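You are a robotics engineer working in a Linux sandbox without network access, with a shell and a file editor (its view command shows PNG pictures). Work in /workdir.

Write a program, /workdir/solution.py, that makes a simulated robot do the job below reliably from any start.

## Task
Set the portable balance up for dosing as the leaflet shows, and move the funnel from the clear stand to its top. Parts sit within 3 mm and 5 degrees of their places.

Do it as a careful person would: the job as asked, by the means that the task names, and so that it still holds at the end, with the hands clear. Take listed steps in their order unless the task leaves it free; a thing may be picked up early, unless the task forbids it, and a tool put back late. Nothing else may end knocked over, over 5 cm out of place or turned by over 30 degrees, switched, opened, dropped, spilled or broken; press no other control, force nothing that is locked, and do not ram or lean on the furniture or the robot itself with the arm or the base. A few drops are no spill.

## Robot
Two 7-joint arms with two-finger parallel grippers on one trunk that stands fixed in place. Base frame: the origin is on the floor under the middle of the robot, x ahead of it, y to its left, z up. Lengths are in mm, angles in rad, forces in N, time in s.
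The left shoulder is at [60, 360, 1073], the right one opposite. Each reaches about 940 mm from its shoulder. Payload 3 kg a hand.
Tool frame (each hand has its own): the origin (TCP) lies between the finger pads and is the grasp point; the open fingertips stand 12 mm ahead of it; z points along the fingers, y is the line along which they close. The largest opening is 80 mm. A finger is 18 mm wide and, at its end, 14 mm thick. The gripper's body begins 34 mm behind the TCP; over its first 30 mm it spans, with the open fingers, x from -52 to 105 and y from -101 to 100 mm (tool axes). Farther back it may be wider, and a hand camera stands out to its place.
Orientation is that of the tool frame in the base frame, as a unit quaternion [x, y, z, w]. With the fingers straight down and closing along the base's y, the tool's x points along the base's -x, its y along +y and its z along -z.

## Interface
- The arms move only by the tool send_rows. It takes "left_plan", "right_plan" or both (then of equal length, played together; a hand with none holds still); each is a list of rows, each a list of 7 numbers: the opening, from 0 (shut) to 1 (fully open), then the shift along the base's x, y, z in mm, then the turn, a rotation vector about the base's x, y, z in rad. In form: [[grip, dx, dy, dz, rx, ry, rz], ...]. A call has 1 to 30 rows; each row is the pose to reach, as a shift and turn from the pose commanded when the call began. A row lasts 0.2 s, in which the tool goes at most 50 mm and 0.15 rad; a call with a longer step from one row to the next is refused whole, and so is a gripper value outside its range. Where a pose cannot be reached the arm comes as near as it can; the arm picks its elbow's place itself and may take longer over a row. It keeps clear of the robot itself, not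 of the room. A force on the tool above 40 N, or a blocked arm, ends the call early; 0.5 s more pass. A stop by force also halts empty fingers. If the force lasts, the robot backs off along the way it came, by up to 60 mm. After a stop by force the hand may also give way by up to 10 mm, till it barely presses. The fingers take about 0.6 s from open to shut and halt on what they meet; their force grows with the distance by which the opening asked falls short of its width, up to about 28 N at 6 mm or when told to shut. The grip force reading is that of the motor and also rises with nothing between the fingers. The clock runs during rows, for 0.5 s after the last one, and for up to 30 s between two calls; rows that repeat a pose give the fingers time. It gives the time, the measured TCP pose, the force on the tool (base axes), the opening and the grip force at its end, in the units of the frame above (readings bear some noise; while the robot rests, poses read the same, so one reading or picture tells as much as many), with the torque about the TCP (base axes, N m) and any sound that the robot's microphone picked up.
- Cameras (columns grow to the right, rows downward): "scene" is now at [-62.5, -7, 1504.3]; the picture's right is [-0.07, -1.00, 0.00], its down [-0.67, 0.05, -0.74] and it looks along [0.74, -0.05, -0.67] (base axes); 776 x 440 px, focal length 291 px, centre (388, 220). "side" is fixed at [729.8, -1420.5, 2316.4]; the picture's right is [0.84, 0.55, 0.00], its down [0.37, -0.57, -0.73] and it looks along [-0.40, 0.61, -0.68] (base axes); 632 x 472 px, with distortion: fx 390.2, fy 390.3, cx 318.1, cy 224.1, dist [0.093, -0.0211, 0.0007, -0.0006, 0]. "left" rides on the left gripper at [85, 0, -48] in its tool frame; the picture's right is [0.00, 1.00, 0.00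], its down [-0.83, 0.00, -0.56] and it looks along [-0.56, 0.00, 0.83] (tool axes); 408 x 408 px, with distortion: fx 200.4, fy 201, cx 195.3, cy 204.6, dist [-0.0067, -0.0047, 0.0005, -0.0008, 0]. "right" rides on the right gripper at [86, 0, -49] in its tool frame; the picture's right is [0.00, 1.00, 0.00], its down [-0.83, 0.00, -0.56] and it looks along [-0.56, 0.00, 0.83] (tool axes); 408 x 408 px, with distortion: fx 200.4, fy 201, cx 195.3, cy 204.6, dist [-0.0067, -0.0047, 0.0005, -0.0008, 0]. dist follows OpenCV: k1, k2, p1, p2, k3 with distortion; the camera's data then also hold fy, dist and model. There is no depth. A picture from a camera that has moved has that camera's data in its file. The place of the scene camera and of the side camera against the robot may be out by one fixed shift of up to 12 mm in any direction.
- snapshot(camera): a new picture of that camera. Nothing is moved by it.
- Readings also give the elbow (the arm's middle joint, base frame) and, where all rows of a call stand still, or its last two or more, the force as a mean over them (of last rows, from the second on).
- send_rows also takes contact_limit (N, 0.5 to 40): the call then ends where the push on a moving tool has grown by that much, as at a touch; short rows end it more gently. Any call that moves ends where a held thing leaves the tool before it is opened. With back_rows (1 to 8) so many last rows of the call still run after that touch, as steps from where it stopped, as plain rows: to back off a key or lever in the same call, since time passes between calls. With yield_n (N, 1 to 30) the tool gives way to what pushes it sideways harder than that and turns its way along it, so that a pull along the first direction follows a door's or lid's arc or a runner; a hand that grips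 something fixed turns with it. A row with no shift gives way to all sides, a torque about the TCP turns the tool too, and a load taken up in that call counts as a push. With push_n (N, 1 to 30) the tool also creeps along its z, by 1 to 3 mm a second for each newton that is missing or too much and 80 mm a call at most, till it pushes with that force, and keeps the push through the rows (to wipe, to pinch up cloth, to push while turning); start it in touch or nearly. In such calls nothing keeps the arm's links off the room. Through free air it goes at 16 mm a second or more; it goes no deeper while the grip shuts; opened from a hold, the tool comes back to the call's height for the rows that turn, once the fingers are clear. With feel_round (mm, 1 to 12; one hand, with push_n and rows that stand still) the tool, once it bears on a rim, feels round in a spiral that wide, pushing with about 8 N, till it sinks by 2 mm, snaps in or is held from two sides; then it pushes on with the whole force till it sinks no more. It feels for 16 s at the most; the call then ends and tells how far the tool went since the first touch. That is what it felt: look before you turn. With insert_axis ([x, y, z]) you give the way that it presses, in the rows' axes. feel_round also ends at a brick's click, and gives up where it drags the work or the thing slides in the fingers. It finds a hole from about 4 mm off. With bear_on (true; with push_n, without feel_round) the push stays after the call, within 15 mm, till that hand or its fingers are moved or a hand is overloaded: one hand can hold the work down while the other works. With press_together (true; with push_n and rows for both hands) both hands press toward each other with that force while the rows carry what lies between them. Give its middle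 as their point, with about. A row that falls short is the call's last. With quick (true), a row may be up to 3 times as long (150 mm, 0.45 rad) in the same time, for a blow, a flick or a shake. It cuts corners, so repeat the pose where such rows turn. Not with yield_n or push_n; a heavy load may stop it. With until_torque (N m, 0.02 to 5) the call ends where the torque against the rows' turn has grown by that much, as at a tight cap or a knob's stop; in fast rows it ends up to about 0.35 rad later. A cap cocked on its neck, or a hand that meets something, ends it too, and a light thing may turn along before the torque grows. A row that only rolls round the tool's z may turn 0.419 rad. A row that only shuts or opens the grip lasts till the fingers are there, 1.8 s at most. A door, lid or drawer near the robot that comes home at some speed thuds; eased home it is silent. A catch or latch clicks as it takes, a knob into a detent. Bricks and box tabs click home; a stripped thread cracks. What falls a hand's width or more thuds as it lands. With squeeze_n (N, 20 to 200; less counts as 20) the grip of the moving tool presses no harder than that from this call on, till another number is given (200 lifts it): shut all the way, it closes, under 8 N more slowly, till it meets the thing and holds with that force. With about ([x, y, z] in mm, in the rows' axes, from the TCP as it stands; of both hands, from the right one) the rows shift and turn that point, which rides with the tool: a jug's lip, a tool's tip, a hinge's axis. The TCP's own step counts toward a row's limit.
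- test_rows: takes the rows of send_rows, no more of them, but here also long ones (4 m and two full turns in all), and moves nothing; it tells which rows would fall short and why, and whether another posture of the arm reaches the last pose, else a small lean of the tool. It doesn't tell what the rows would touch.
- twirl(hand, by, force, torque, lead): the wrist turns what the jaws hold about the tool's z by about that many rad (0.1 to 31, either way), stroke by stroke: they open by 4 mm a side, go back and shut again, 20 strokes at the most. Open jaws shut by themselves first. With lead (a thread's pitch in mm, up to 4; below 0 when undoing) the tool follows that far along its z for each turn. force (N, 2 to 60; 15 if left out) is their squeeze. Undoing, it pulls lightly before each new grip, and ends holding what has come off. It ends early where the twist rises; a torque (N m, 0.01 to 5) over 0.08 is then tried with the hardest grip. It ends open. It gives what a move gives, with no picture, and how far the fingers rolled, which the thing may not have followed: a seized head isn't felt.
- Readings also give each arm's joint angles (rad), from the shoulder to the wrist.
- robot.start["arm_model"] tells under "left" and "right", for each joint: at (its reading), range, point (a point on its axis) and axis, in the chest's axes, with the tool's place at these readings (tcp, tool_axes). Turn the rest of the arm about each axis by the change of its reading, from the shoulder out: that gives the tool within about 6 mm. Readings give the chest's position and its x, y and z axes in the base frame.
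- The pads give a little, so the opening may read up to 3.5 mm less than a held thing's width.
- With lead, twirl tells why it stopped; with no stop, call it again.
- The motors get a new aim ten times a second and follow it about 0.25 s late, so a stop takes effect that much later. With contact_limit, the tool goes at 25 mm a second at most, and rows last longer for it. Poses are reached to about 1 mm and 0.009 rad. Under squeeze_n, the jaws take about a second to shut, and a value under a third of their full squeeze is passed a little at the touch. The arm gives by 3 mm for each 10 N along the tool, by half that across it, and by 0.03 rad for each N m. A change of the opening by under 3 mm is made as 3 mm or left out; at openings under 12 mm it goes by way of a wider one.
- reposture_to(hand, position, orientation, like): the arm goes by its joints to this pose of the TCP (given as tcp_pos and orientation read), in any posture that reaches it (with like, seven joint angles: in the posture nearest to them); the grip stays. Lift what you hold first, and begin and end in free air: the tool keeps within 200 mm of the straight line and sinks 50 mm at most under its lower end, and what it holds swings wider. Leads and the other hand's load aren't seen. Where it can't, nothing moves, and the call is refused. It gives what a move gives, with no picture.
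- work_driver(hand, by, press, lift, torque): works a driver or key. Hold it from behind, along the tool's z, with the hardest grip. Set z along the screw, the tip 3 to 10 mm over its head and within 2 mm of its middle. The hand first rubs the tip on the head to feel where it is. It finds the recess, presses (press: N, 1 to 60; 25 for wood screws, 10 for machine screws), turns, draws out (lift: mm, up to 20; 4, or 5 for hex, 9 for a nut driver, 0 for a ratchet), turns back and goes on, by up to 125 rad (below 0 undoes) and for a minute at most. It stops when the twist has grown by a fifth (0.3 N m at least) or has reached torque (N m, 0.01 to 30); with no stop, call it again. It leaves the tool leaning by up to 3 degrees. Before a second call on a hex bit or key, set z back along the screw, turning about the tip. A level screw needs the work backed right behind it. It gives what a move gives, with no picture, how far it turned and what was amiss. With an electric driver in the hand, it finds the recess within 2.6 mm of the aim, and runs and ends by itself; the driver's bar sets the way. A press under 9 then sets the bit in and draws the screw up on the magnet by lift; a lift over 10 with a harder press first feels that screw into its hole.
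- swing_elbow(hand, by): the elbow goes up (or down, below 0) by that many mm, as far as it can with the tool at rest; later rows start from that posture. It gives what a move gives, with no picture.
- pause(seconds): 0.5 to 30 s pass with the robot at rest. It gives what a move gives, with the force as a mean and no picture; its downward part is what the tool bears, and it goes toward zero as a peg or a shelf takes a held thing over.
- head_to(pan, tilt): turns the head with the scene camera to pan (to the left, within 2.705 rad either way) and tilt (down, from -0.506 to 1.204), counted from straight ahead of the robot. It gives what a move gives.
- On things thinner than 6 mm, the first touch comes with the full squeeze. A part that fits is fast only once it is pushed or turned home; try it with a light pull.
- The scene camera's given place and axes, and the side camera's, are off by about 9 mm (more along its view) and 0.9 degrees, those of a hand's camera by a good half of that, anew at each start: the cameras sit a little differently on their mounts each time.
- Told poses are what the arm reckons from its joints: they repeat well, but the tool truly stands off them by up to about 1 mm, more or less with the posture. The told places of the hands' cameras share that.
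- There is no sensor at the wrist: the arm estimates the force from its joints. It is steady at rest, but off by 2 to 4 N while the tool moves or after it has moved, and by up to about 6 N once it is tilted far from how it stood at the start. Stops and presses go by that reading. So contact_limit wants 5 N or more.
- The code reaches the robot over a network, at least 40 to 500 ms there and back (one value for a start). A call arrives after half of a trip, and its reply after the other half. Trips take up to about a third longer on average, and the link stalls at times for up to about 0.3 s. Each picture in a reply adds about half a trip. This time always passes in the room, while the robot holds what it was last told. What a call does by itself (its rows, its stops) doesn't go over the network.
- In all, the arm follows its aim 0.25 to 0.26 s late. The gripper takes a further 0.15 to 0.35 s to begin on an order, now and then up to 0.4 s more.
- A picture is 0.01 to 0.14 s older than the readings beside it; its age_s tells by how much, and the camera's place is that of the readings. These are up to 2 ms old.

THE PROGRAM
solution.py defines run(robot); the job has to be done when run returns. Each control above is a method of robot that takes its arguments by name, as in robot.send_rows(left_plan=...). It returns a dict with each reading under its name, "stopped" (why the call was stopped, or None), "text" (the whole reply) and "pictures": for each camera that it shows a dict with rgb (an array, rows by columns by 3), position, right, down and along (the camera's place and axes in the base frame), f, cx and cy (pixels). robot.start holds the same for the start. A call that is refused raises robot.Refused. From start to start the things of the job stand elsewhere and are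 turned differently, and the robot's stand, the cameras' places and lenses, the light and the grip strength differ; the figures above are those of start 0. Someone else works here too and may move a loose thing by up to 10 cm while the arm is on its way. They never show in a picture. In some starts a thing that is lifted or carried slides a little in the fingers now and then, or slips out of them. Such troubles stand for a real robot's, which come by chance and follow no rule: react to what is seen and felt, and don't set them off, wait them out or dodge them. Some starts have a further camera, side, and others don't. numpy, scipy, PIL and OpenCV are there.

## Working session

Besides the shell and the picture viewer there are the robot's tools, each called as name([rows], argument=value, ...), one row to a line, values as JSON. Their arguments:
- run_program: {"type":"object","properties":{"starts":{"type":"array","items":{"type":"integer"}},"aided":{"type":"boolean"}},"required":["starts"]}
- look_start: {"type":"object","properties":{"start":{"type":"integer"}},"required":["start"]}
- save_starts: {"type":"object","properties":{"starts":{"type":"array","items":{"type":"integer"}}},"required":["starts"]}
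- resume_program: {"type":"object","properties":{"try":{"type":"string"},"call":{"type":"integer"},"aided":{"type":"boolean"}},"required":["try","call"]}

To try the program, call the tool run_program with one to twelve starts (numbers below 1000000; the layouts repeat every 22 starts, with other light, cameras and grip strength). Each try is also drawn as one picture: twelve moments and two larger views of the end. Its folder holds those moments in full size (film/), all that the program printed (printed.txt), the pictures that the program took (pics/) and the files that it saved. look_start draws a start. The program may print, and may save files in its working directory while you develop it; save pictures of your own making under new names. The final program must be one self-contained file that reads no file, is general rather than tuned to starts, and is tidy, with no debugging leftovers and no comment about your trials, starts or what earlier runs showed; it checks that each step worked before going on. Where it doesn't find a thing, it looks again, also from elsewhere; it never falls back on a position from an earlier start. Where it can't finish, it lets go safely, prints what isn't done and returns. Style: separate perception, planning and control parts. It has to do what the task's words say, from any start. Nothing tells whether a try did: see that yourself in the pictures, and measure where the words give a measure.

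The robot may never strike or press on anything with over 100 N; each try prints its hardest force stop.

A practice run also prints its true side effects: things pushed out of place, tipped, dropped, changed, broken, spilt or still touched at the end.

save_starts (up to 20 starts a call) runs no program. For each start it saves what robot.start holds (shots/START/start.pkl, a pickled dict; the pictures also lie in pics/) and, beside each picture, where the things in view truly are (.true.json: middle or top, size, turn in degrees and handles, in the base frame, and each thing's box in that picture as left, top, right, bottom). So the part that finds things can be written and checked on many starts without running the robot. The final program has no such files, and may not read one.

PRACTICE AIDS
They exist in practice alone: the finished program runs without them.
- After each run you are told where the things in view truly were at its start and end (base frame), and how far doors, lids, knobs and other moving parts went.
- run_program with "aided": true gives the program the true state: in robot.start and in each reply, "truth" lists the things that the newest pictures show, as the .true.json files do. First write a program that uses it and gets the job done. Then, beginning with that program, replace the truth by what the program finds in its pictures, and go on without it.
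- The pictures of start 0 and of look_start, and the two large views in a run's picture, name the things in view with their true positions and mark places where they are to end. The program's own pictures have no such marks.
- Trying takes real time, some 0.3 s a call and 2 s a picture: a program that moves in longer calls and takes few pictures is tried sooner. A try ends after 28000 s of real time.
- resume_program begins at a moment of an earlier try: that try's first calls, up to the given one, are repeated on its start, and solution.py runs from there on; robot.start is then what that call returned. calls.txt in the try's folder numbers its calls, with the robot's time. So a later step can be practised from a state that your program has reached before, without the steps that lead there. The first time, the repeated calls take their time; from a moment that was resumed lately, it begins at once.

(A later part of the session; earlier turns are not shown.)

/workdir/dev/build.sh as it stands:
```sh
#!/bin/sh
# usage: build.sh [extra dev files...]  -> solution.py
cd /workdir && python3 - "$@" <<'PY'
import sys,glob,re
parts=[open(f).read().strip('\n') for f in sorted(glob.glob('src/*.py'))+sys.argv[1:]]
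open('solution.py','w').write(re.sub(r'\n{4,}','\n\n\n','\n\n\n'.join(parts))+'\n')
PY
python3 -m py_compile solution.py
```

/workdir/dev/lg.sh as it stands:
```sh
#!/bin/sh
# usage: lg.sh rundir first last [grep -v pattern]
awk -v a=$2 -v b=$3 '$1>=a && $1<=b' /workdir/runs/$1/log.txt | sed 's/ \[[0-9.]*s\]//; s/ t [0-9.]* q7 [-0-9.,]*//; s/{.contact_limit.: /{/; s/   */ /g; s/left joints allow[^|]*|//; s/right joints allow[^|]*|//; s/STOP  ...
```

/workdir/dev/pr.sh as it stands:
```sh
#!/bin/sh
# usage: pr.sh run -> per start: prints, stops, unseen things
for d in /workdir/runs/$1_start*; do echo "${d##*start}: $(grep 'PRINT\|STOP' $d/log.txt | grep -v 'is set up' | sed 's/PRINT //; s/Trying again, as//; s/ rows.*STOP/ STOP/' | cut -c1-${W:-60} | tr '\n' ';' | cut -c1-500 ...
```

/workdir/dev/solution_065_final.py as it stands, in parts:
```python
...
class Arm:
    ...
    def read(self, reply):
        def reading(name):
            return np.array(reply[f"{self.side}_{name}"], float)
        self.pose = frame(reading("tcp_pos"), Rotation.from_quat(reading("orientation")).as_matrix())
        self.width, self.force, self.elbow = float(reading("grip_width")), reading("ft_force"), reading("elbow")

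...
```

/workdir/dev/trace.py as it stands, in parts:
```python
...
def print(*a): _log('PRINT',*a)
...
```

run_program(starts=[6615], aided=true)

```text
start 6615: the program ran to its end; ended at 744 s after 394 calls; force stops 0; side effects: none; picture: runs/066_start6615/film.png
truly, at the start (base frame, mm): black vial pan middle [633.0, -206.0, 738.0], turned -72.0 degrees; dosing vial middle [687.0, -352.0, 753.0], turned -88.0 degrees; glass pane middle [625.0, 226.0, 782.0], turned 34.0 degrees; glass pane middle [647.0, 193.0, 782.0], turned 34.0 degrees; glass pane middle [669.0, 160.0, 782.0], turned 34.0 degrees; glass pane middle [691.0, 126.0, 782.0], turned 34.0 degrees; shield lid middle [903.0, 233.0, 740.0], turned -95.0 degrees; black funnel cup middle [873.0, -220.0, 810.0], turned -130.0 degrees; powder funnel middle [828.0, -274.0, 795.0], turned -130.0 degrees; pane rack middle [658.0, 176.0, 739.0], turned -56.0 degrees; clear stand middle [850.0, -248.0, 767.0], turned -130.0 degrees; portable balance middle [780.0, -50.0, 798.0], turned -90.0 degrees
truly, at the end (base frame, mm): black vial pan middle [780.0, -25.0, 787.0], turned -57.0 degrees; dosing vial middle [780.0, -25.0, 816.0], turned -71.0 degrees; glass pane middle [762.0, 30.0, 820.0], turned 17.0 degrees; glass pane middle [725.0, -40.0, 820.0], turned -73.0 degrees; glass pane middle [833.0, -7.0, 820.0], turned -73.0 degrees; glass pane middle [796.0, -79.0, 820.0], turned -163.0 degrees; shield lid middle [780.0, -24.0, 880.0], turned -73.0 degrees; black funnel cup middle [780.0, -24.0, 896.0], turned -136.0 degrees; powder funnel middle [780.0, -24.0, 894.0], turned -129.0 degrees; pane rack middle [657.0, 178.0, 739.0], turned -56.0 degrees; clear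 stand middle [850.0, -248.0, 767.0], turned -130.0 degrees
```

```bash
cd /workdir && dev/pr.sh 066; python3 - <<'E'
def rd(p):
    L=[l.split() for l in open(p)]
    t=[float(l[1]) for l in L]
    return [(int(l[0]),l[3],round(b-a,1)) for l,a,b in zip(L,[0]+t,t)]
A=rd('runs/065_start6615/calls.txt');B=rd('runs/066_start6615/calls.txt')
import difflib
k=lambda c:c[1][:2]
sm=difflib.SequenceMatcher(None,[k(c) for c in A],[k(c) for c in B],autojunk=False)
for op in sm.get_opcodes():
    tag,i1,i2,j1,j2=op
    if tag=='equal':
        for a,b in zip(A[i1:i2],B[j1:j2]):
            if a[1]=='send_rows' and abs(a[2]-b[2])>0.35: print('  time',a,b)
    else: print(tag,A[i1:i2],B[j1:j2])
E
```

```text
6615: 74    STOP stopped in row 8 (right hand): the force on the t;74  the right arm met something.;
  time (54, 'send_rows', 4.0) (54, 'send_rows', 5.3)
  time (55, 'send_rows', 2.7) (55, 'send_rows', 3.5)
delete [(75, 'snapshot', 0.4), (76, 'send_rows', 2.4), (77, 'send_rows', 2.7), (78, 'send_rows', 2.8), (79, 'test_rows', 0.6), (80, 'send_rows', 2.9), (81, 'send_rows', 5.0), (82, 'snapshot', 0.5), (83, 'snapshot', 0.5)] []
  time (84, 'send_rows', 3.6) (75, 'send_rows', 1.5)
  time (87, 'send_rows', 1.2) (78, 'send_rows', 3.1)
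delete [(90, 'send_rows', 3.6), (91, 'send_rows', 1.3), (92, 'send_rows', 3.3)] []
delete [(94, 'snapshot', 0.6), (95, 'send_rows', 2.6)] []
  time (97, 'send_rows', 3.0) (83, 'send_rows', 1.3)
  time (99, 'send_rows', 2.7) (85, 'send_rows', 1.9)
  time (101, 'send_rows', 3.1) (87, 'send_rows', 3.5)
insert [] [(89, 'send_rows', 1.5), (90, 'send_rows', 1.3)]
  time (105, 'send_rows', 3.7) (93, 'send_rows', 2.5)
  time (111, 'send_rows', 3.7) (99, 'send_rows', 3.1)
  time (112, 'send_rows', 4.3) (100, 'send_rows', 5.1)
  time (121, 'send_rows', 3.8) (109, 'send_rows', 2.1)
  time (122, 'send_rows', 1.7) (110, 'send_rows', 1.3)
  time (123, 'send_rows', 1.8) (111, 'send_rows', 1.3)
  time (124, 'send_rows', 4.3) (112, 'send_rows', 1.2)
replace [(128, 'test_rows', 1.8)] [(116, 'send_rows', 1.3), (117, 'snapshot', 0.4), (118, 'snapshot', 0.6), (119, 'send_rows', 3.7), (120, 'send_rows', 1.9), (121, 'send_rows', 3.3), (122, 'snapshot', 0.3), (123, 'snapshot', 0.6)]
  time (129, 'send_rows', 3.3) (124, 'send_rows', 2.7)
  time (131, 'send_rows', 6.1) (126, 'send_rows', 3.0)
  time (135, 'send_rows', 2.7) (130, 'send_rows', 3.1)
  time (138, 'send_rows', 3.3) (133, 'send_rows', 3.7)
insert [] [(139, 'send_rows', 3.7), (140, 'send_rows', 4.3), (141, 'snapshot', 0.4), (142, 'snapshot', 0.5), (143, 'send_rows', 3.4), (144, 'snapshot', 0.3), (145, 'snapshot', 0.6), (146, 'send_rows', 3.9), (147, 'send_rows', 1.7), (148, 'send_rows', 1.9), (149, 'send_rows', 4.2), (150, 'snapshot', 0.4), (151, 'snapshot', 0.6), (152, 'send_rows', 2.3), (153, 'test_rows', 2.0), (154, 'send_rows', 3.3), (155, 'test_rows', 0.5), (156, 'send_rows', 6.0), (157, 'test_rows', 3.2), (158, 'send_rows', 2.9), (159, 'snapshot', 0.3), (160, 'send_rows', 2.7), (161, 'snapshot', 0.4), (162, 'send_rows', 1.6), (163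, 'send_rows', 1.3), (164, 'send_rows', 1.3), (165, 'send_rows', 1.3), (166, 'send_rows', 3.3), (167, 'snapshot', 0.4), (168, 'send_rows', 2.2), (169, 'send_rows', 2.7), (170, 'send_rows', 2.6), (171, 'test_rows', 0.6), (172, 'send_rows', 5.9), (173, 'send_rows', 1.3), (174, 'snapshot', 0.4), (175, 'snapshot', 0.5), (176, 'send_rows', 3.1), (177, 'send_rows', 1.3), (178, 'snapshot', 0.4), (179, 'snapshot', 0.5), (180, 'send_rows', 3.9), (181, 'send_rows', 6.9), (182, 'send_rows', 1.5), (183, 'send_rows', 1.9), (184, 'send_rows', 3.8), (185, 'snapshot', 0.4), (186, 'snapshot', 0.6), (187, 'test_rows', 2.6), (188, 'send_rows', 3.0), (189, 'test_rows', 3.0), (190, 'send_rows', 2.5), (191, 'snapshot', 0.3), (192, 'send_rows', 2.7), (193, 'snapshot', 0.4), (194, 'send_rows', 1.6), (195, 'send_rows', 1.3), (196, 'send_rows', 1.2), (197, 'send_rows', 1.3), (198, 'send_rows', 3.3), (199, 'snapshot', 0.4), (200, 'send_rows', 2.0), (201, 'send_rows', 2.7), (202, 'send_rows', 2.6), (203, 'test_rows', 0.5), (204, 'send_rows', 6.7), (205, 'send_rows', 1.3), (206, 'snapshot', 0.4), (207, 'snapshot', 0.5), (208, 'send_rows', 3.1), (209, 'send_rows', 1.3)]
  time (144, 'send_rows', 5.7) (210, 'send_rows', 1.3)
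  time (148, 'send_rows', 3.0) (214, 'send_rows', 2.1)
  time (162, 'send_rows', 3.1) (228, 'send_rows', 2.7)
  time (164, 'send_rows', 2.5) (230, 'send_rows', 3.1)
  time (175, 'send_rows', 6.7) (241, 'send_rows', 4.7)
insert [] [(247, 'send_rows', 1.3)]
  time (191, 'send_rows', 2.7) (258, 'send_rows', 4.1)
  time (200, 'send_rows', 3.4) (267, 'send_rows', 1.3)
insert [] [(268, 'send_rows', 3.5)]
  time (206, 'send_rows', 4.7) (274, 'send_rows', 2.8)
delete [(212, 'snapshot', 0.4), (213, 'snapshot', 0.6), (214, 'send_rows', 3.8), (215, 'send_rows', 6.9), (216, 'send_rows', 1.5)] []
  time (217, 'send_rows', 1.9) (280, 'send_rows', 1.3)
  time (218, 'send_rows', 4.1) (281, 'send_rows', 1.3)
delete [(221, 'test_rows', 1.2), (222, 'send_rows', 4.1), (223, 'test_rows', 4.0), (224, 'send_rows', 2.9), (225, 'snapshot', 0.3), (226, 'send_rows', 2.6), (227, 'snapshot', 0.3), (228, 'send_rows', 1.6), (229, 'send_rows', 3.5), (230, 'snapshot', 0.3), (231, 'send_rows', 2.2), (232, 'send_rows', 2.7), (233, 'send_rows', 2.7), (234, 'test_rows', 0.4), (235, 'send_rows', 2.9), (236, 'send_rows', 1.2), (237, 'snapshot', 0.4), (238, 'snapshot', 0.6), (239, 'send_rows', 2.9)] []
  time (240, 'send_rows', 1.3) (284, 'send_rows', 2.0)
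  time (275, 'send_rows', 1.9) (319, 'send_rows', 1.3)
  time (276, 'send_rows', 3.3) (320, 'send_rows', 2.9)
insert [] [(321, 'send_rows', 3.3)]
  time (289, 'send_rows', 1.3) (334, 'send_rows', 2.9)
delete [(290, 'send_rows', 1.3), (291, 'send_rows', 2.9)] []
insert [] [(344, 'send_rows', 3.4)]
  time (301, 'send_rows', 3.4) (345, 'send_rows', 1.3)
  time (325, 'send_rows', 2.6) (369, 'send_rows', 2.1)
```

```bash
cd /workdir && W=200 dev/lg.sh 066_start6615 41 100 'is_seen'
```

```text
42 rows l 2 [ 0. -0.4 -1. ] g80 -> [ 500.3 331. 1023.8] f [-0.7 -1.2 -0.8] w 80.0
44 rows r 2 [-0.6 0.3 -1.7] g80 -> [ 499.9 -330.2 1023.6] f [0.9 1. 1. ] w 80.0
46 rows l 14 [ 254.7 -324.9 -106.8] g36 -> [754.5 5.2 916.6] f [0.1 0. 0.5] w 36.1
48 rows r 14 [ 255.1 223.9 -106.6] g36 -> [ 755.2 -106.1 916.5] f [ 1.8 -1. 0.9] w 36.0
51 rows l 4 [ -0.1 0.4 -30. ] g36 -> [754.5 6. 887.4] f [-0.4 -2.6 -0.8] w 36.1
51 rows r 4 [ -0.1 0.4 -30. ] g36 -> [ 755. -105.3 886.3] f [1.2 1.8 2.3] w 36.0
52 rows l 8 [ 0. 0. -30.] g36 {7.0} -> [754.6 6.1 856.8] f [-0.7 -1.5 -0.3] w 36.1
52 rows r 8 [ 0. 0. -30.] g36 {7.0} -> [ 754.5 -105.3 856.5] f [-0.1 1.2 1.8] w 36.0
53 rows l 5 [0. 0. 0.] g12 -> [754.4 6.2 856.9] f [-0.1 -1.5 -0.3] w 13.9
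53 rows r 5 [0. 0. 0.] g12 -> [ 754.1 -105.4 856.5] f [-4.5 -0.3 1.8] w 13.9
54 rows l 16 [-47.2 7.8 -0. ] g12 {25} -> [709.4 14.2 857.5] f [ 8.5 -0.9 0. ] w 13.9
54 rows r 16 [-13.3 12.9 -0. ] g12 {25} -> [741.5 -92.6 856.2] f [ 3.1 -1.3 1.6] w 14.1
54 MOVED portable balance [-29. 17. 0. 17.]
55 rows l 5 [0. 0. 0.] g36 -> [709.4 14.3 857.6] f [ 2.3 -0.1 0.2] w 36.0
55 rows r 5 [0. 0. 0.] g36 -> [741.4 -92.5 857.2] f [0.7 1.7 2.7] w 36.1
56 rows l 6 [ 0. 0. 60.] g36 -> [707.4 13.9 916.7] f [ 0.7 -1. -1.4] w 36.0
56 rows r 6 [ 0. 0. 60.] g36 -> [741.6 -93.1 917.2] f [ 1.4 1.2 -2.3] w 36.1
60 rows l 11 [-207.4 316.1 107.3] g36 -> [ 499.2 329.4 1023.9] f [ 1. -3. -0.1] w 36.0
62 rows r 16 [-241.6 -236.9 106.8] g36 -> [ 499.5 -329.8 1023.5] f [2.5 1.8 0.7] w 36.1
62 plan_step the pan on the spindle right cost 0.7 grasp [-0.3 0. 28.2] pick [-0. 5. 0.] spare 216 place [16.8 5. 0. ] spare 26 whole True
64 rows r 7 [ 133.7 123.5 -109.8] g52 -> [ 633.6 -206. 913.6] f [ 0.9 -0.3 0.1] w 52.0
66 rows l 12 [ 157.3 -169.2 -112.9] g80 -> [657.2 160.7 911.2] f [-1. 0.2 0.3] w 80.0
66 post_observer [657.2 160.7 911.2] [-55.5 35.5 -0.2]
68 rows r 12 [ 1.1 -0.2 -141. ] g52 -> [ 634.6 -206.4 773.1] f [2.5 0. 1.5] w 52.0
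70 rows r 2 [0.2 0.4 0. ] g52 {12.0} -> [ 634.6 -206.4 773.2] f [2.5 0. 1.4] w 52.0
71 rows r 2 [-0.1 0.3 -0.5] g52 {12.0} -> [ 634.3 -205.5 772.2] f [ 2.2 -1. 0.7] w 52.0
72 rows r 2 [ 0.2 -0.6 0.5] g52 {12.0} -> [ 635.6 -206.5 773.4] f [ 2.2 0. -0.2] w 52.0
73 rows r 2 [-1.1 0.4 -0.7] g52 {12.0} -> [ 634.3 -205.8 771.8] f [ 2.2 -0.2 -2. ] w 52.0
74 rows r 8 [ 0. 0. -20.5] g52 {7.0} -> [ 633.8 -205.8 752. ] f [2.5 0.8 0.4] w 52.0 STOP 8 (right hand): the force on the tool changed by as much as was asked; the commanded pose now lies on the row'
74 TEXT  stopped in row 8 (right hand): the force on the tool changed by as much as was asked; the commanded pose now lies on the row's line, as far along as the tool got
74 TROUBLE the right arm met something
74 PRINT Trying again, as the right arm met something.
75 rows l 3 [0. 0. 0.] g80 -> [657.3 160.4 911.3] f [-0.8 -1.3 -0.6] w 80.0
76 rows l 2 [0. 0. 4.7] g80 -> [657.2 160.3 916.2] f [ 0.1 -0.8 0.1] w 80.0
77 rows r 3 [0. 0. 0.] g64 -> [ 633.8 -205.8 752. ] f [2.4 0.9 0.3] w 64.0
78 rows r 11 [ 0. 0. 164.] g64 -> [ 634.3 -205.8 916. ] f [ 2.4 0.7 -2.7] w 64.0
81 seek pan True (634.8 -207.3 724.0 y0.0 l0.0)
81 plan_step the pan on the spindle right cost 0.8 grasp [-0.3 0. 28.2] pick [0. 5. 0.] spare 215 place [16.8 5. -0. ] spare 25 whole True
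83 rows r 2 [ 0.2 -1.5 -2.3] g52 -> [ 634.5 -207.1 914.1] f [0.9 2.3 0. ] w 52.0
85 rows l 5 [ 0.2 -0.3 -5.2] g80 -> [657.4 160. 910.8] f [ 0.7 -2. -0.5] w 80.0
85 post_observer [657.4 160. 910.8] [-55.6 35.7 -0.1]
87 rows r 12 [ -0.1 -0. -141. ] g52 -> [ 634. -207.3 773. ] f [0.1 1. 3.4] w 52.0
89 rows r 2 [0.3 0.1 0. ] g52 {12.0} -> [ 634. -207.4 773. ] f [0.2 1.1 3.5] w 52.0
90 rows r 2 [ 0.7 0.2 -0.3] g52 {12.0} -> [ 635.1 -207.4 772. ] f [1.1 0. 0.9] w 52.0
91 rows r 2 [-0.4 0.2 0.7] g52 {12.0} -> [ 635. -206.5 773.1] f [ 0.9 1.6 -1.8] w 52.0
92 rows r 2 [-0.3 -0.7 -0.4] g52 {12.0} -> [ 634.1 -207.5 773.1] f [ 2.1 0.7 -2.3] w 52.0
93 rows r 8 [ 0. 0. -20.5] g52 {7.0} -> [ 634.5 -207.3 752.2] f [0.6 1.2 1.9] w 52.0
95 rows r 3 [0. 0. 0.] g0 -> [ 634.8 -207.8 752.8] f [0.7 2. 0.1] w 32.2
96 rows r 9 [ 0. 0. 30.] g0 {12.0} -> [ 634.2 -207.4 782.5] f [ 1.5 -0.5 -3.1] w 32.2
97 rows r 10 [ 0. 0. 146.7] g0 -> [ 633.9 -207.7 928.6] f [ 1.9 1.3 -0.3] w 32.2
99 rows r 10 [146.8 183.7 0.6] g0 -> [781.2 -23.9 929.5] f [ 3.1 0.4 -1.4] w 32.2
100 rows r 21 [ 0. -0. -92.] g0 {12.0} -> [780.9 -23.4 837.7] f [1.4 0.7 0.7] w 32.2
```

```bash
cd /workdir && cat > solution.py <<'E'
def run(robot):
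    print(" | ".join(l for l in robot.start["text"].split("\n") if "joint" not in l and "chest" not in l and "elbow" not in l)[:700])
E
```

```text
(no output)
```

resume_program(try="065_start6615", call=56)

```text
start 6615: the program ran to its end; ended at 111 s after 0 calls; force stops 0; side effects: none; picture: runs/067_start6615/film.png
truly, at the start (base frame, mm): black vial pan middle [633.0, -206.0, 738.0], turned -72.0 degrees; dosing vial middle [687.0, -352.0, 753.0], turned -88.0 degrees; glass pane middle [625.0, 226.0, 782.0], turned 34.0 degrees; glass pane middle [647.0, 193.0, 782.0], turned 34.0 degrees; glass pane middle [669.0, 160.0, 782.0], turned 34.0 degrees; glass pane middle [691.0, 126.0, 782.0], turned 34.0 degrees; shield lid middle [903.0, 233.0, 740.0], turned -95.0 degrees; black funnel cup middle [873.0, -220.0, 810.0], turned -130.0 degrees; powder funnel middle [828.0, -274.0, 795.0], turned -130.0 degrees; pane rack middle [658.0, 176.0, 739.0], turned -56.0 degrees; clear stand middle [850.0, -248.0, 767.0], turned -130.0 degrees; portable balance middle [780.0, -50.0, 798.0], turned -90.0 degrees
truly, at the end (base frame, mm): black vial pan middle [633.0, -206.0, 738.0], turned -72.0 degrees; dosing vial middle [687.0, -352.0, 753.0], turned -88.0 degrees; glass pane middle [625.0, 226.0, 782.0], turned 34.0 degrees; glass pane middle [647.0, 193.0, 782.0], turned 34.0 degrees; glass pane middle [669.0, 160.0, 782.0], turned 34.0 degrees; glass pane middle [691.0, 126.0, 782.0], turned 34.0 degrees; shield lid middle [903.0, 233.0, 740.0], turned -95.0 degrees; black funnel cup middle [873.0, -220.0, 810.0], turned -130.0 degrees; powder funnel middle [828.0, -274.0, 795.0], turned -130.0 degrees; portable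 balance middle [751.0, -33.0, 798.0], turned -73.0 degrees; clear stand middle [850.0, -248.0, 767.0], turned -130.0 degrees; pane rack middle [658.0, 176.0, 739.0], turned -56.0 degrees; leaflet middle [1104.0, -133.0, 858.0], turned -76.0 degrees
time: 110.4 | left_tcp_pos: [708.0, 14.2, 917.3] | left_orientation: [0.587, 0.799, -0.076, 0.105] | left_ft_force: [1.6, -1.4, -0.8] | left_torque: [0.29, 0.11, -0.07] | left_grip_width: 36.0 | left_finger_force: 0.0 | right_tcp_pos: [741.9, -94.0, 916.4] | right_orientation: [0.798, -0.588, -0.105, -0.077] | right_ft_force: [2.3, -0.1, 0.1] | right_torque: [0.08, 0.31, 0.01] | right_grip_width: 36.0 | right_finger_force: 0.1 | head pan, tilt: [0.049, 0.782]
```

resume_program(try="065_start6615", call=325)

```text
start 6615: the program ran to its end; ended at 630 s after 0 calls; force stops 1, the hardest at 40 N; side effects: dose funnel is still touched; picture: runs/068_start6615/film.png
truly, at the start (base frame, mm): black vial pan middle [633.0, -206.0, 738.0], turned -72.0 degrees; dosing vial middle [687.0, -352.0, 753.0], turned -88.0 degrees; glass pane middle [625.0, 226.0, 782.0], turned 34.0 degrees; glass pane middle [647.0, 193.0, 782.0], turned 34.0 degrees; glass pane middle [669.0, 160.0, 782.0], turned 34.0 degrees; glass pane middle [691.0, 126.0, 782.0], turned 34.0 degrees; shield lid middle [903.0, 233.0, 740.0], turned -95.0 degrees; black funnel cup middle [873.0, -220.0, 810.0], turned -130.0 degrees; powder funnel middle [828.0, -274.0, 795.0], turned -130.0 degrees; pane rack middle [658.0, 176.0, 739.0], turned -56.0 degrees; clear stand middle [850.0, -248.0, 767.0], turned -130.0 degrees; portable balance middle [780.0, -50.0, 798.0], turned -90.0 degrees
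truly, at the end (base frame, mm): black vial pan middle [780.0, -25.0, 787.0], turned -55.0 degrees; dosing vial middle [780.0, -25.0, 816.0], turned -71.0 degrees; glass pane middle [763.0, 30.0, 820.0], turned 17.0 degrees; glass pane middle [725.0, -40.0, 820.0], turned -73.0 degrees; shield lid middle [780.0, -23.0, 880.0], turned -73.0 degrees; black funnel cup middle [780.0, -23.0, 896.0], turned -136.0 degrees; powder funnel middle [828.0, -274.0, 795.0], turned -130.0 degrees; clear stand middle [850.0, -248.0, 767.0], turned -130.0 degrees; portable balance middle [751.0, -33.0, 798.0], turned -73.0 degrees; leaflet middle [1104.0, -133.0, 858.0], turned -76.0 degrees; pane rack middle [657.0, 178.0, 739.0], turned -56.0 degrees
time: 629.4 | left_tcp_pos: [802.9, 176.5, 1000.6] | left_orientation: [0.686, 0.615, -0.29, 0.259] | left_ft_force: [0.0, -4.1, 0.1] | left_mean force: [-0.04, -4.18, 0.09] | left_torque: [0.4, -0.02, -0.15] | left_grip_width: 79.6 | left_finger_force: 0.0 | right_tcp_pos: [828.5, -274.6, 837.2] | right_orientation: [-0.003, 0.996, 0.003, 0.088] | right_ft_force: [1.8, 0.0, -0.7] | right_mean force: [1.84, 0.04, -0.69] | right_torque: [-0.02, 0.3, 0.01] | right_grip_width: 55.0 | right_finger_force: 43.9 | head pan, tilt: [0.049, 0.782] | stops so far: 1, the hardest at 40 N
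```

resume_program(try="065_start6615", call=218)

```text
start 6615: the program ran to its end; ended at 433 s after 0 calls; force stops 1, the hardest at 40 N; side effects: none; picture: runs/069_start6615/film.png
truly, at the start (base frame, mm): black vial pan middle [633.0, -206.0, 738.0], turned -72.0 degrees; dosing vial middle [687.0, -352.0, 753.0], turned -88.0 degrees; glass pane middle [625.0, 226.0, 782.0], turned 34.0 degrees; glass pane middle [647.0, 193.0, 782.0], turned 34.0 degrees; glass pane middle [669.0, 160.0, 782.0], turned 34.0 degrees; glass pane middle [691.0, 126.0, 782.0], turned 34.0 degrees; shield lid middle [903.0, 233.0, 740.0], turned -95.0 degrees; black funnel cup middle [873.0, -220.0, 810.0], turned -130.0 degrees; powder funnel middle [828.0, -274.0, 795.0], turned -130.0 degrees; pane rack middle [658.0, 176.0, 739.0], turned -56.0 degrees; clear stand middle [850.0, -248.0, 767.0], turned -130.0 degrees; portable balance middle [780.0, -50.0, 798.0], turned -90.0 degrees
truly, at the end (base frame, mm): black vial pan middle [780.0, -25.0, 787.0], turned -55.0 degrees; dosing vial middle [780.0, -25.0, 816.0], turned -71.0 degrees; glass pane middle [624.0, 227.0, 782.0], turned 34.0 degrees; glass pane middle [725.0, -40.0, 820.0], turned -73.0 degrees; glass pane middle [834.0, -7.0, 820.0], turned -73.0 degrees; glass pane middle [797.0, -78.0, 820.0], turned -163.0 degrees; shield lid middle [903.0, 233.0, 740.0], turned -95.0 degrees; black funnel cup middle [873.0, -220.0, 810.0], turned -130.0 degrees; powder funnel middle [828.0, -274.0, 795.0], turned -130.0 degrees; portable balance middle [751.0, -33.0, 798.0], turned -73.0 degrees; clear stand middle [850.0, -248.0, 767.0], turned -130.0 degrees; pane rack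 middle [657.0, 178.0, 739.0], turned -56.0 degrees; leaflet middle [1104.0, -133.0, 858.0], turned -76.0 degrees
time: 432.8 | left_tcp_pos: [726.2, -40.3, 916.8] | left_orientation: [0.591, 0.801, -0.054, 0.073] | left_ft_force: [0.2, -1.5, -0.6] | left_torque: [0.09, -0.06, 0.01] | left_grip_width: 19.6 | left_finger_force: 0.0 | right_tcp_pos: [603.7, -175.5, 989.1] | right_orientation: [-0.39, 0.868, 0.126, 0.28] | right_ft_force: [1.1, -0.3, -1.0] | right_torque: [-0.11, 0.14, 0.13] | right_grip_width: 80.0 | right_finger_force: 0.1 | head pan, tilt: [0.049, 0.782] | stops so far: 1, the hardest at 40 N
```

resume_program(try="065_start6615", call=278)

```text
start 6615: the program ran to its end; ended at 542 s after 0 calls; force stops 0; side effects: none; picture: runs/070_start6615/film.png
truly, at the start (base frame, mm): black vial pan middle [633.0, -206.0, 738.0], turned -72.0 degrees; dosing vial middle [687.0, -352.0, 753.0], turned -88.0 degrees; glass pane middle [625.0, 226.0, 782.0], turned 34.0 degrees; glass pane middle [647.0, 193.0, 782.0], turned 34.0 degrees; glass pane middle [669.0, 160.0, 782.0], turned 34.0 degrees; glass pane middle [691.0, 126.0, 782.0], turned 34.0 degrees; shield lid middle [903.0, 233.0, 740.0], turned -95.0 degrees; black funnel cup middle [873.0, -220.0, 810.0], turned -130.0 degrees; powder funnel middle [828.0, -274.0, 795.0], turned -130.0 degrees; pane rack middle [658.0, 176.0, 739.0], turned -56.0 degrees; clear stand middle [850.0, -248.0, 767.0], turned -130.0 degrees; portable balance middle [780.0, -50.0, 798.0], turned -90.0 degrees
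truly, at the end (base frame, mm): black vial pan middle [780.0, -25.0, 787.0], turned -55.0 degrees; dosing vial middle [780.0, -25.0, 816.0], turned -71.0 degrees; glass pane middle [763.0, 30.0, 820.0], turned 17.0 degrees; glass pane middle [725.0, -40.0, 820.0], turned -73.0 degrees; glass pane middle [834.0, -7.0, 820.0], turned -73.0 degrees; glass pane middle [797.0, -78.0, 820.0], turned -163.0 degrees; shield lid middle [780.0, -24.0, 880.0], turned -73.0 degrees; black funnel cup middle [873.0, -220.0, 810.0], turned -130.0 degrees; powder funnel middle [828.0, -274.0, 795.0], turned -130.0 degrees; portable balance middle [751.0, -33.0, 798.0], turned -73.0 degrees; clear stand middle [850.0, -248.0, 767.0], turned -130.0 degrees; pane rack middle [657.0, 178.0, 739.0], turned -56.0 degrees; leaflet middle [1104.0, -133.0, 858.0], turned -76.0 degrees
taken
```

resume_program(try="065_start6615", call=142)

```text
start 6615: the program ran to its end; ended at 276 s after 0 calls; force stops 1, the hardest at 40 N; side effects: dose pane2 is still touched; picture: runs/071_start6615/film.png
truly, at the start (base frame, mm): black vial pan middle [633.0, -206.0, 738.0], turned -72.0 degrees; dosing vial middle [687.0, -352.0, 753.0], turned -88.0 degrees; glass pane middle [625.0, 226.0, 782.0], turned 34.0 degrees; glass pane middle [647.0, 193.0, 782.0], turned 34.0 degrees; glass pane middle [669.0, 160.0, 782.0], turned 34.0 degrees; glass pane middle [691.0, 126.0, 782.0], turned 34.0 degrees; shield lid middle [903.0, 233.0, 740.0], turned -95.0 degrees; black funnel cup middle [873.0, -220.0, 810.0], turned -130.0 degrees; powder funnel middle [828.0, -274.0, 795.0], turned -130.0 degrees; pane rack middle [658.0, 176.0, 739.0], turned -56.0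 degrees; clear stand middle [850.0, -248.0, 767.0], turned -130.0 degrees; portable balance middle [780.0, -50.0, 798.0], turned -90.0 degrees
truly, at the end (base frame, mm): black vial pan middle [780.0, -25.0, 787.0], turned -55.0 degrees; dosing vial middle [780.0, -25.0, 816.0], turned -71.0 degrees; glass pane middle [625.0, 227.0, 782.0], turned 34.0 degrees; glass pane middle [647.0, 193.0, 782.0], turned 34.0 degrees; glass pane middle [668.0, 160.0, 951.0], turned 34.0 degrees; glass pane middle [691.0, 127.0, 782.0], turned 34.0 degrees; shield lid middle [903.0, 233.0, 740.0], turned -95.0 degrees; black funnel cup middle [873.0, -220.0, 810.0], turned -130.0 degrees; powder funnel middle [828.0, -274.0, 795.0], turned -130.0 degrees; pane rack middle [658.0, 177.0, 739.0], turned -56.0 degrees; portable balance middle [751.0, -33.0, 798.0], turned -73.0 degrees; clear stand middle [850.0, -248.0, 767.0], turned -130.0 degrees; leaflet middle [1104.0, -133.0, 858.0], turned -76.0 degrees
time: 275.6 | left_tcp_pos: [658.4, 153.5, 988.4] | left_orientation: [-0.274, 0.914, 0.087, 0.288] | left_ft_force: [1.1, 1.4, 0.7] | left_torque: [-0.07, 0.14, 0.02] | left_grip_width: 2.7 | left_finger_force: 44.1 | right_tcp_pos: [712.3, -144.5, 988.7] | right_orientation: [-0.386, 0.87, 0.125, 0.278] | right_ft_force: [1.4, -0.3, -0.6] | right_torque: [-0.19, 0.29, -0.06] | right_grip_width: 80.0 | right_finger_force: 0.1 | head pan, tilt: [0.049, 0.782] | stops so far: 1, the hardest at 40 N
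```

resume_program(try="065_start6615", call=92)

```text
start 6615: the program ran to its end; ended at 177 s after 0 calls; force stops 1, the hardest at 40 N; side effects: none; picture: runs/072_start6615/film.png
truly, at the start (base frame, mm): black vial pan middle [633.0, -206.0, 738.0], turned -72.0 degrees; dosing vial middle [687.0, -352.0, 753.0], turned -88.0 degrees; glass pane middle [625.0, 226.0, 782.0], turned 34.0 degrees; glass pane middle [647.0, 193.0, 782.0], turned 34.0 degrees; glass pane middle [669.0, 160.0, 782.0], turned 34.0 degrees; glass pane middle [691.0, 126.0, 782.0], turned 34.0 degrees; shield lid middle [903.0, 233.0, 740.0], turned -95.0 degrees; black funnel cup middle [873.0, -220.0, 810.0], turned -130.0 degrees; powder funnel middle [828.0, -274.0, 795.0], turned -130.0 degrees; pane rack middle [658.0, 176.0, 739.0], turned -56.0 degrees; clear stand middle [850.0, -248.0, 767.0], turned -130.0 degrees; portable balance middle [780.0, -50.0, 798.0], turned -90.0 degrees
truly, at the end (base frame, mm): black vial pan middle [780.0, -24.0, 787.0], turned -55.0 degrees; dosing vial middle [687.0, -352.0, 753.0], turned -88.0 degrees; glass pane middle [625.0, 226.0, 782.0], turned 34.0 degrees; glass pane middle [647.0, 193.0, 782.0], turned 34.0 degrees; glass pane middle [669.0, 160.0, 782.0], turned 34.0 degrees; glass pane middle [691.0, 126.0, 782.0], turned 34.0 degrees; shield lid middle [903.0, 233.0, 740.0], turned -95.0 degrees; black funnel cup middle [873.0, -220.0, 810.0], turned -130.0 degrees; powder funnel middle [828.0, -274.0, 795.0], turned -130.0 degrees; portable balance middle [751.0, -33.0, 798.0], turned -73.0 degrees; pane rack middle [658.0, 176.0, 739.0], turned -56.0 degrees; clear stand middle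 [850.0, -248.0, 767.0], turned -130.0 degrees; leaflet middle [1104.0, -133.0, 858.0], turned -76.0 degrees
time: 177.0 | left_tcp_pos: [657.1, 160.5, 911.1] | left_orientation: [0.449, 0.841, -0.143, 0.267] | left_ft_force: [1.8, -2.0, -0.6] | left_torque: [0.15, 0.12, -0.2] | left_grip_width: 79.5 | left_finger_force: 0.0 | right_tcp_pos: [780.4, -24.1, 846.9] | right_orientation: [-0.146, 0.988, 0.008, 0.042] | right_ft_force: [2.6, 1.6, -2.4] | right_torque: [-0.27, 0.26, 0.07] | right_grip_width: 52.4 | right_finger_force: 0.1 | head pan, tilt: [0.049, 0.782] | stops so far: 1, the hardest at 40 N
```

```bash
cd /workdir && W=200 dev/lg.sh 066_start6615 100 152 'is_seen'
```

```text
100 rows r 21 [ 0. -0. -92.] g0 {12.0} -> [780.9 -23.4 837.7] f [1.4 0.7 0.7] w 32.2
102 measure_held pan True off seat [ 0.2 0.6 36.5 0.1 -0.3 -0. ] slid [-0.6 -0.3 0. ]
103 rows r 8 [ 0.3 0. -25. ] g0 {12.0} -> [781.7 -23.7 813.2] f [1.6 0.3 2. ] w 32.2
104 rows r 2 [-0.7 -0.3 -1. ] g0 {12.0} -> [780.7 -23.8 811.4] f [1.8 2. 0.9] w 32.2
105 rows r 2 [ 0.3 -0.2 0.8] g0 {12.0} -> [780.5 -24.3 812.5] f [2.4 3. 0.7] w 32.2
106 rows r 2 [ 0.5 0.4 -0.3] g0 {12.0} -> [781.6 -23.9 812.1] f [0.2 0.8 1.2] w 32.2
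108 measure_held pan True off seat [ 0.6 -0.2 10.9 0.2 0.1 -0. ] slid [-0.6 -0.4 0. ]
109 rows r 2 [-0.4 0.1 0.6] g0 {12.0} -> [781.7 -24.1 813.2] f [ 2. 0.9 -0.1] w 32.2
110 rows r 2 [-0.9 0.2 -1. ] g0 {12.0} -> [780.6 -23.8 811.7] f [ 0.5 1.2 -0.1] w 32.2
111 rows r 2 [ 0.2 -0.1 0.5] g0 {12.0} -> [780.9 -23.8 812.8] f [ 3.7 -0.4 -0.5] w 32.2
112 rows r 2 [-0.1 -0.1 -0.6] g0 {12.0} -> [780.6 -23.8 811.7] f [ 1.9 2.7 -0.2] w 32.2
114 measure_held pan True off seat [-0.5 0.4 10.2 0.1 -0.3 0. ] slid [-0.9 -0.5 -0.3]
115 rows r 2 [ 1.2 -0.2 1.4] g0 {12.0} -> [782.1 -23.9 813.1] f [ 0.7 0.9 -1.4] w 32.2
116 rows r 2 [-0.8 -0. -0.6] g0 {12.0} -> [781.1 -24.4 812.4] f [ 0.5 -0.2 0.6] w 32.2
118 measure_held pan True off seat [ 0. -0.4 11.4 -0.2 0. 0. ] slid [-0.5 -0.3 0.2]
119 rows r 10 [ 0. 0. -11.4] g0 {7.0} -> [781.1 -24.1 801.6] f [1.5 0.7 2. ] w 32.2
120 rows r 3 [0. 0. 0.] g52 -> [780.9 -24.4 801. ] f [ 2.9 -0.6 2. ] w 52.2
121 rows r 12 [ 0. 0. 45.5] g52 {12.0} -> [781.1 -24.2 846.5] f [2.7 0.7 0.9] w 52.2
123 measure_seated the pan on the spindle [0.4 0.2] [ 0.1 -0.3 -0. 0.2 0. -0. ]
124 rows r 6 [ 0. 0. 69.5] g52 -> [781.1 -23.6 915.8] f [ 1.3 0.9 -1.4] w 52.2
124 plan_step the vial in the pan right cost 1.1 grasp [-0.6 0. 33.4] pick [-0. 10. 0.] spare 198 place [16.4 10. 0.2] spare 44 whole True
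126 rows r 10 [ -93. -329.5 -1.5] g44 -> [ 687.7 -353.8 914.8] f [ 2.5 3.4 -1. ] w 44.2
128 rows l 9 [145.1 15.1 -27.2] g80 -> [802.6 175.2 883.3] f [-1.2 -1.5 0.1] w 80.0
128 post_observer [802.6 175.2 883.3] [-96.3 45.4 0.1]
130 rows r 10 [ 0.1 0.1 -110. ] g44 -> [ 687.8 -353. 804.6] f [ 2.7 0.5 -1.3] w 44.2
132 rows r 2 [0.8 0. 0. ] g44 {12.0} -> [ 688.6 -352.9 804.4] f [1.3 1.8 0. ] w 44.2
133 rows r 14 [ 0. 0. -47.] g44 {7.0} -> [ 688.8 -353.2 756.9] f [ 1.6 -0.5 1.8] w 44.2
135 rows r 3 [0. 0. 0.] g0 -> [ 688.8 -353.2 757. ] f [ 1.6 -0.5 1.7] w 24.4
136 rows r 9 [ 0. 0. 30.] g0 {12.0} -> [ 688.6 -353.2 787.5] f [ 2. 2. -3.3] w 24.4
137 rows r 10 [ 0. 0. 146.4] g0 -> [ 688.4 -353. 933.6] f [ 1.9 2.1 -0.7] w 24.4
139 rows r 14 [ 92.4 327.9 0.3] g0 -> [781.1 -25.2 933.8] f [ 0.4 0.5 -1.7] w 24.4
140 rows r 17 [ 0. 0. -72.] g0 {12.0} -> [781.4 -25.5 862. ] f [2. 1. 0.2] w 24.4
142 measure_held vial True off seat [-0.1 -0.7 42.1 -0.1 -0.1 0. ] slid [-1.2 -0.4 0.2]
143 rows r 8 [ 0.5 0.4 -25. ] g0 {12.0} -> [781.4 -24.8 837. ] f [ 2.7 1.9 -0.1] w 24.4
145 measure_held vial True off seat [ 0.3 -0.4 16.6 -0.1 0. 0. ] slid [-1.1 -0.5 -0.3]
146 rows r 11 [ 0. 0. -13.] g0 {7.0} -> [781.4 -24.9 823.5] f [2. 3.6 0.3] w 24.4
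147 rows r 4 [ 0. 0. -3.1] g0 {10} -> [781.2 -25.1 821.2] f [1.3 0.3 0.6] w 24.4
148 rows r 3 [0. 0. 0.] g44 -> [781.2 -25.1 821.2] f [1.3 0.4 0.9] w 44.4
149 rows r 17 [ 0. 0. 72.4] g44 {12.0} -> [781.5 -25. 893.2] f [ 0.1 0.7 -1.3] w 44.4
151 measure_seated the vial in the pan [0.7 0.6] [-0.2 -0.6 0.5 -0.4 -0.5 0. ]
152 rows r 4 [ 0. 0. 22.8] g44 -> [781.4 -25. 916.5] f [ 3.8 0.1 -0.3] w 44.4
152 plan_step the back pane in its slots left cost 5.9 grasp [-14. 0. 86.2] pick [33.5 35. -0. ] spare 225 place [-73.1 35. 0. ] spare 24 whole True
152 try_travel NOWAY left [802.6 175.2 883.3] [-96.3 45.4 0.1] -> [657.9 152.9 915.9] [33.5 35. -0. ]
```

resume_program(try="065_start6615", call=90)

```text
start 6615: the program ran to its end; ended at 173 s after 0 calls; force stops 0; side effects: dose pan is still touched; picture: runs/073_start6615/film.png
truly, at the start (base frame, mm): black vial pan middle [633.0, -206.0, 738.0], turned -72.0 degrees; dosing vial middle [687.0, -352.0, 753.0], turned -88.0 degrees; glass pane middle [625.0, 226.0, 782.0], turned 34.0 degrees; glass pane middle [647.0, 193.0, 782.0], turned 34.0 degrees; glass pane middle [669.0, 160.0, 782.0], turned 34.0 degrees; glass pane middle [691.0, 126.0, 782.0], turned 34.0 degrees; shield lid middle [903.0, 233.0, 740.0], turned -95.0 degrees; black funnel cup middle [873.0, -220.0, 810.0], turned -130.0 degrees; powder funnel middle [828.0, -274.0, 795.0], turned -130.0 degrees; pane rack middle [658.0, 176.0, 739.0], turned -56.0 degrees; clear stand middle [850.0, -248.0, 767.0], turned -130.0 degrees; portable balance middle [780.0, -50.0, 798.0], turned -90.0 degrees
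truly, at the end (base frame, mm): black vial pan middle [780.0, -24.0, 787.0], turned -55.0 degrees; dosing vial middle [687.0, -352.0, 753.0], turned -88.0 degrees; glass pane middle [625.0, 226.0, 782.0], turned 34.0 degrees; glass pane middle [647.0, 193.0, 782.0], turned 34.0 degrees; glass pane middle [669.0, 160.0, 782.0], turned 34.0 degrees; glass pane middle [691.0, 126.0, 782.0], turned 34.0 degrees; shield lid middle [903.0, 233.0, 740.0], turned -95.0 degrees; black funnel cup middle [873.0, -220.0, 810.0], turned -130.0 degrees; powder funnel middle [828.0, -274.0, 795.0], turned -130.0 degrees; portable balance middle [751.0, -33.0, 798.0], turned -73.0 degrees; pane rack middle [658.0, 176.0, 739.0], turned -56.0 degrees; clear stand middle [850.0, -248.0, 767.0], turned -130.0 degrees; leaflet middle [1104.0, -133.0, 858.0], turned -76.0 degrees
time: 172.4 | left_tcp_pos: [657.1, 160.5, 911.1] | left_orientation: [0.449, 0.841, -0.143, 0.267] | left_ft_force: [1.8, -2.0, -0.7] | left_torque: [0.14, 0.12, -0.18] | left_grip_width: 79.5 | left_finger_force: 0.0 | right_tcp_pos: [780.7, -24.4, 801.4] | right_orientation: [-0.146, 0.988, 0.009, 0.042] | right_ft_force: [2.0, -1.8, 0.1] | right_torque: [0.02, 0.33, 0.44] | right_grip_width: 32.2 | right_finger_force: 43.3 | head pan, tilt: [0.049, 0.782]
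```

resume_program(try="065_start6615", call=91)

```text
start 6615: the program ran to its end; ended at 174 s after 0 calls; force stops 1, the hardest at 40 N; side effects: none; picture: runs/074_start6615/film.png
truly, at the start (base frame, mm): black vial pan middle [633.0, -206.0, 738.0], turned -72.0 degrees; dosing vial middle [687.0, -352.0, 753.0], turned -88.0 degrees; glass pane middle [625.0, 226.0, 782.0], turned 34.0 degrees; glass pane middle [647.0, 193.0, 782.0], turned 34.0 degrees; glass pane middle [669.0, 160.0, 782.0], turned 34.0 degrees; glass pane middle [691.0, 126.0, 782.0], turned 34.0 degrees; shield lid middle [903.0, 233.0, 740.0], turned -95.0 degrees; black funnel cup middle [873.0, -220.0, 810.0], turned -130.0 degrees; powder funnel middle [828.0, -274.0, 795.0], turned -130.0 degrees; pane rack middle [658.0, 176.0, 739.0], turned -56.0 degrees; clear stand middle [850.0, -248.0, 767.0], turned -130.0 degrees; portable balance middle [780.0, -50.0, 798.0], turned -90.0 degrees
truly, at the end (base frame, mm): black vial pan middle [780.0, -24.0, 787.0], turned -55.0 degrees; dosing vial middle [687.0, -352.0, 753.0], turned -88.0 degrees; glass pane middle [625.0, 226.0, 782.0], turned 34.0 degrees; glass pane middle [647.0, 193.0, 782.0], turned 34.0 degrees; glass pane middle [669.0, 160.0, 782.0], turned 34.0 degrees; glass pane middle [691.0, 126.0, 782.0], turned 34.0 degrees; shield lid middle [903.0, 233.0, 740.0], turned -95.0 degrees; black funnel cup middle [873.0, -220.0, 810.0], turned -130.0 degrees; powder funnel middle [828.0, -274.0, 795.0], turned -130.0 degrees; portable balance middle [751.0, -33.0, 798.0], turned -73.0 degrees; pane rack middle [658.0, 176.0, 739.0], turned -56.0 degrees; clear stand middle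 [850.0, -248.0, 767.0], turned -130.0 degrees; leaflet middle [1104.0, -133.0, 858.0], turned -76.0 degrees
time: 173.7 | left_tcp_pos: [657.1, 160.5, 911.0] | left_orientation: [0.449, 0.841, -0.143, 0.267] | left_ft_force: [1.9, -2.0, -0.6] | left_mean force: [1.89, -1.96, -0.57] | left_torque: [0.14, 0.12, -0.19] | left_grip_width: 79.5 | left_finger_force: 0.0 | right_tcp_pos: [780.4, -24.6, 801.3] | right_orientation: [-0.146, 0.988, 0.008, 0.042] | right_ft_force: [0.7, 1.4, 0.7] | right_mean force: [1.51, -1.93, 1.77] | right_torque: [-0.3, 0.14, 0.36] | right_grip_width: 45.4 | right_finger_force: 0.0 | head pan, tilt: [0.049, 0.782] | stops so far: 1, the hardest at 40 N | stopped in row 1 (right hand): the force on the tool passed its limit at 40 N (the readings are from after the stop);
```

```bash
cd /workdir && dev/build.sh && cmp solution.py runs/065_start6615/solution.py && cmp solution.py dev/solution_065_final.py && echo "final file = the one tried"
python3 -m pyflakes solution.py 2>&1 | head; awk 'length>120' solution.py | wc -l; grep -n -i -E "open\(|pickle|json|truth|_log|debug|todo|trial|start [0-9]" solution.py
python3 - <<'E'
import ast,re,collections,numpy as np
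src=open('solution.py').read(); tree=ast.parse(src); words=collections.Counter(re.findall(r'\w+',src))
names={n.name for n in ast.walk(tree) if isinstance(n,(ast.FunctionDef,ast.ClassDef))}
names|={t.id for n in tree.body if isinstance(n,ast.Assign) for t in ast.walk(n) if isinstance(t,ast.Name) and isinstance(t.ctx,ast.Store)}
names|={(a.asname or a.name) for n in tree.body if isinstance(n,(ast.Import,ast.ImportFrom)) for a in n.names}
print('unused:',[n for n in names if words[n]<2 and not n.startswith('__') and n!='run'])
# pan, vial, lid(+yaw), cup, funnel, panes(x,y,yaw) as reported at the end of run 065
E={6600:[(767,-47),(767,-47),(767,-48,-76),(767,-48),(767,-48),(753,8,14),(712,-61,-76),(781,-103,14),(822,-34,-76)],
6604:[(778,-23),(777,-23),(778,-23,-73),(778,-22),(778,-22),(762,31,17),(723,-41,-73),(794,-79,17),(833,-7,-73)],
6606:[(771,-35),(770,-35),(771,-36,-76),(771,-35),(771,-35),(757,19,14),(716,-50,-76),(785,-91,14),(827,-22,-76)],
6607:[(770,-42),(770,-42),(770,-41,-76),(770,-41),(770,-41),(756,13,14),(715,-55,-76),(783,-97,14),(825,-27,-76)],
6608:[(772,-36),(772,-37),(772,-37,-76),(772,-37),(772,-37),(717,-50,-76),(759,19,-166),(786,-92,14),(828,-22,-76)],
6609:[(771,-35),(772,-35),(771,-36,-76),(771,-35),(771,-35),(758,20,14),(716,-50,-76),(785,-91,14),(827,-21,-76)],
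6610:[(780,-25),(780,-24),(780,-23,-73),(780,-23),(780,-23),(762,30,17),(725,-41,-73),(796,-79,17),(834,-8,-73)],
6611:[(779,-24),(779,-25),(778,-25,-74),(778,-25),(778,-25),(763,30,16),(724,-41,-74),(795,-79,16),(833,-8,-74)],
6612:[(779,-25),(779,-25),(779,-24,-74),(779,-24),(779,-24),(794,-79,16),(834,-9,-74),(762,30,16),(723,-41,-74)],
6613:[(779,-25),(779,-26),(779,-25,-74),(779,-26),(779,-26),(763,29,16),(724,-41,-74),(795,-80,16),(833,-10,-74)],
6615:[(780,-25),(780,-25),(780,-23,-73),(781,-24),(781,-24),(763,30,17),(725,-40,-73),(834,-7,-73),(797,-78,-163)],
6619:[(779,-24),(780,-24),(779,-24,-73),(779,-24),(779,-24),(795,-79,17),(834,-8,-74),(762,30,-163),(724,-40,107)]}
for s,p in E.items():
    c=np.mean([q[:2] for q in p],0); yaw=p[2][2]
    slots=[c+57.1*np.array([np.cos(a),np.sin(a)]) for a in np.radians(yaw+90*np.arange(4))]
    print(s,'stack %.1f mm'%max(np.linalg.norm(q[:2]-c) for q in p[:5]),
          'panes %.1f mm'%max(min(np.linalg.norm(q[:2]-t) for t in slots) for q in p[5:]),
          '%d deg'%max(abs((q[2]-yaw+45)%90-45) for q in p[5:]))
E
```

```text
final file = the one tried
python3.13: No module named pyflakes
0
951:        trials = [Thing(PANE, guess) for guess in guesses]
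952:        trials = [trial for trial in trials if clearance([trial], others, 0) > -2 * MOST_OVERLAP]
953:        for trial in trials:
954:            fit(views, {trial: slack(4, 3, PANE_MIDDLE)}, others)
955:        trials = [trial for trial in trials if clearance([trial], others, 0) > -MOST_OVERLAP]
956:        best = max(trials, key=lambda trial: support(views, trial, others, 1000), default=None)
964:        trials = [Thing(BENCH, frame((x, 0, self.bench))) for x in range(NEAREST_BENCH_EDGE, 650, 20)]
965:        for trial in trials:
966:            fit(views, {trial: slack((10, 0.01, 0.01), (0.01, 0.01, 2))}, self.things, (12, 8, 4, 2))
967:        best = max(trials, key=lambda trial: support(views, trial, self.things))
974:        trials = [Thing(model, guess) for guess in guesses]
975:        for trial in trials:
976:            fit(views, {trial: freedom}, others, tolerances)
978:        trials = [trial for trial in trials if clearance([trial], strangers, 0) > -MOST_OVERLAP]
979:        best = max(trials, key=lambda trial: support(views, trial, others), default=None)
987:        trial, others = self.stand_in(thing), self.obstacles(thing)
989:            fit(views, {trial: TUMBLED if self.is_tumbled(thing) else IN_RACK}, others, COARSE_TO_FINE[2:])
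991:            fit(views, {trial: ON_BENCH}, others, view_slack=LONE_VIEW_SLACK)
992:        if distance(trial.pose, thing.pose) > 8 or not self.is_seen(views, trial, others):
995:            self.move(thing, trial.pose)
996:        thing.pose = trial.pose
1018:        trials = [Thing(part.shape, raised(tool @ load.taken, -slide)) for slide in range(0, 26, 5)]
1019:        for trial in trials:
1020:            fit(views, {trial: in_fingers}, self.things, COARSE_TO_FINE[1:-1])
1021:        best = max(trials, key=lambda trial: support(views, trial, self.things))
1033:        trials = [Thing(part.shape, raised(place, height)) for height in (0, 0, seat.depth / 2)]
1034:        for trial, freedom, first in zip(trials, (1.5, 3, 3), (3, 0, 0)):
1035:            fit(views, {trial: slack(freedom, freedom, middle)}, self.things, COARSE_TO_FINE[first:])
1036:        part.pose = max(trials, key=lambda trial: support(views, trial, self.things)).pose
unused: []
6600 stack 0.6 mm panes 0.5 mm 0 deg
6604 stack 1.2 mm panes 1.3 mm 0 deg
6606 stack 1.1 mm panes 0.9 mm 0 deg
6607 stack 0.6 mm panes 1.0 mm 0 deg
6608 stack 0.6 mm panes 0.8 mm 0 deg
6609 stack 0.7 mm panes 0.9 mm 0 deg
6610 stack 1.1 mm panes 1.1 mm 0 deg
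6611 stack 0.8 mm panes 1.0 mm 0 deg
6612 stack 0.6 mm panes 1.1 mm 0 deg
6613 stack 0.6 mm panes 0.8 mm 0 deg
6615 stack 1.0 mm panes 0.9 mm 0 deg
6619 stack 1.0 mm panes 0.9 mm 1 deg
```

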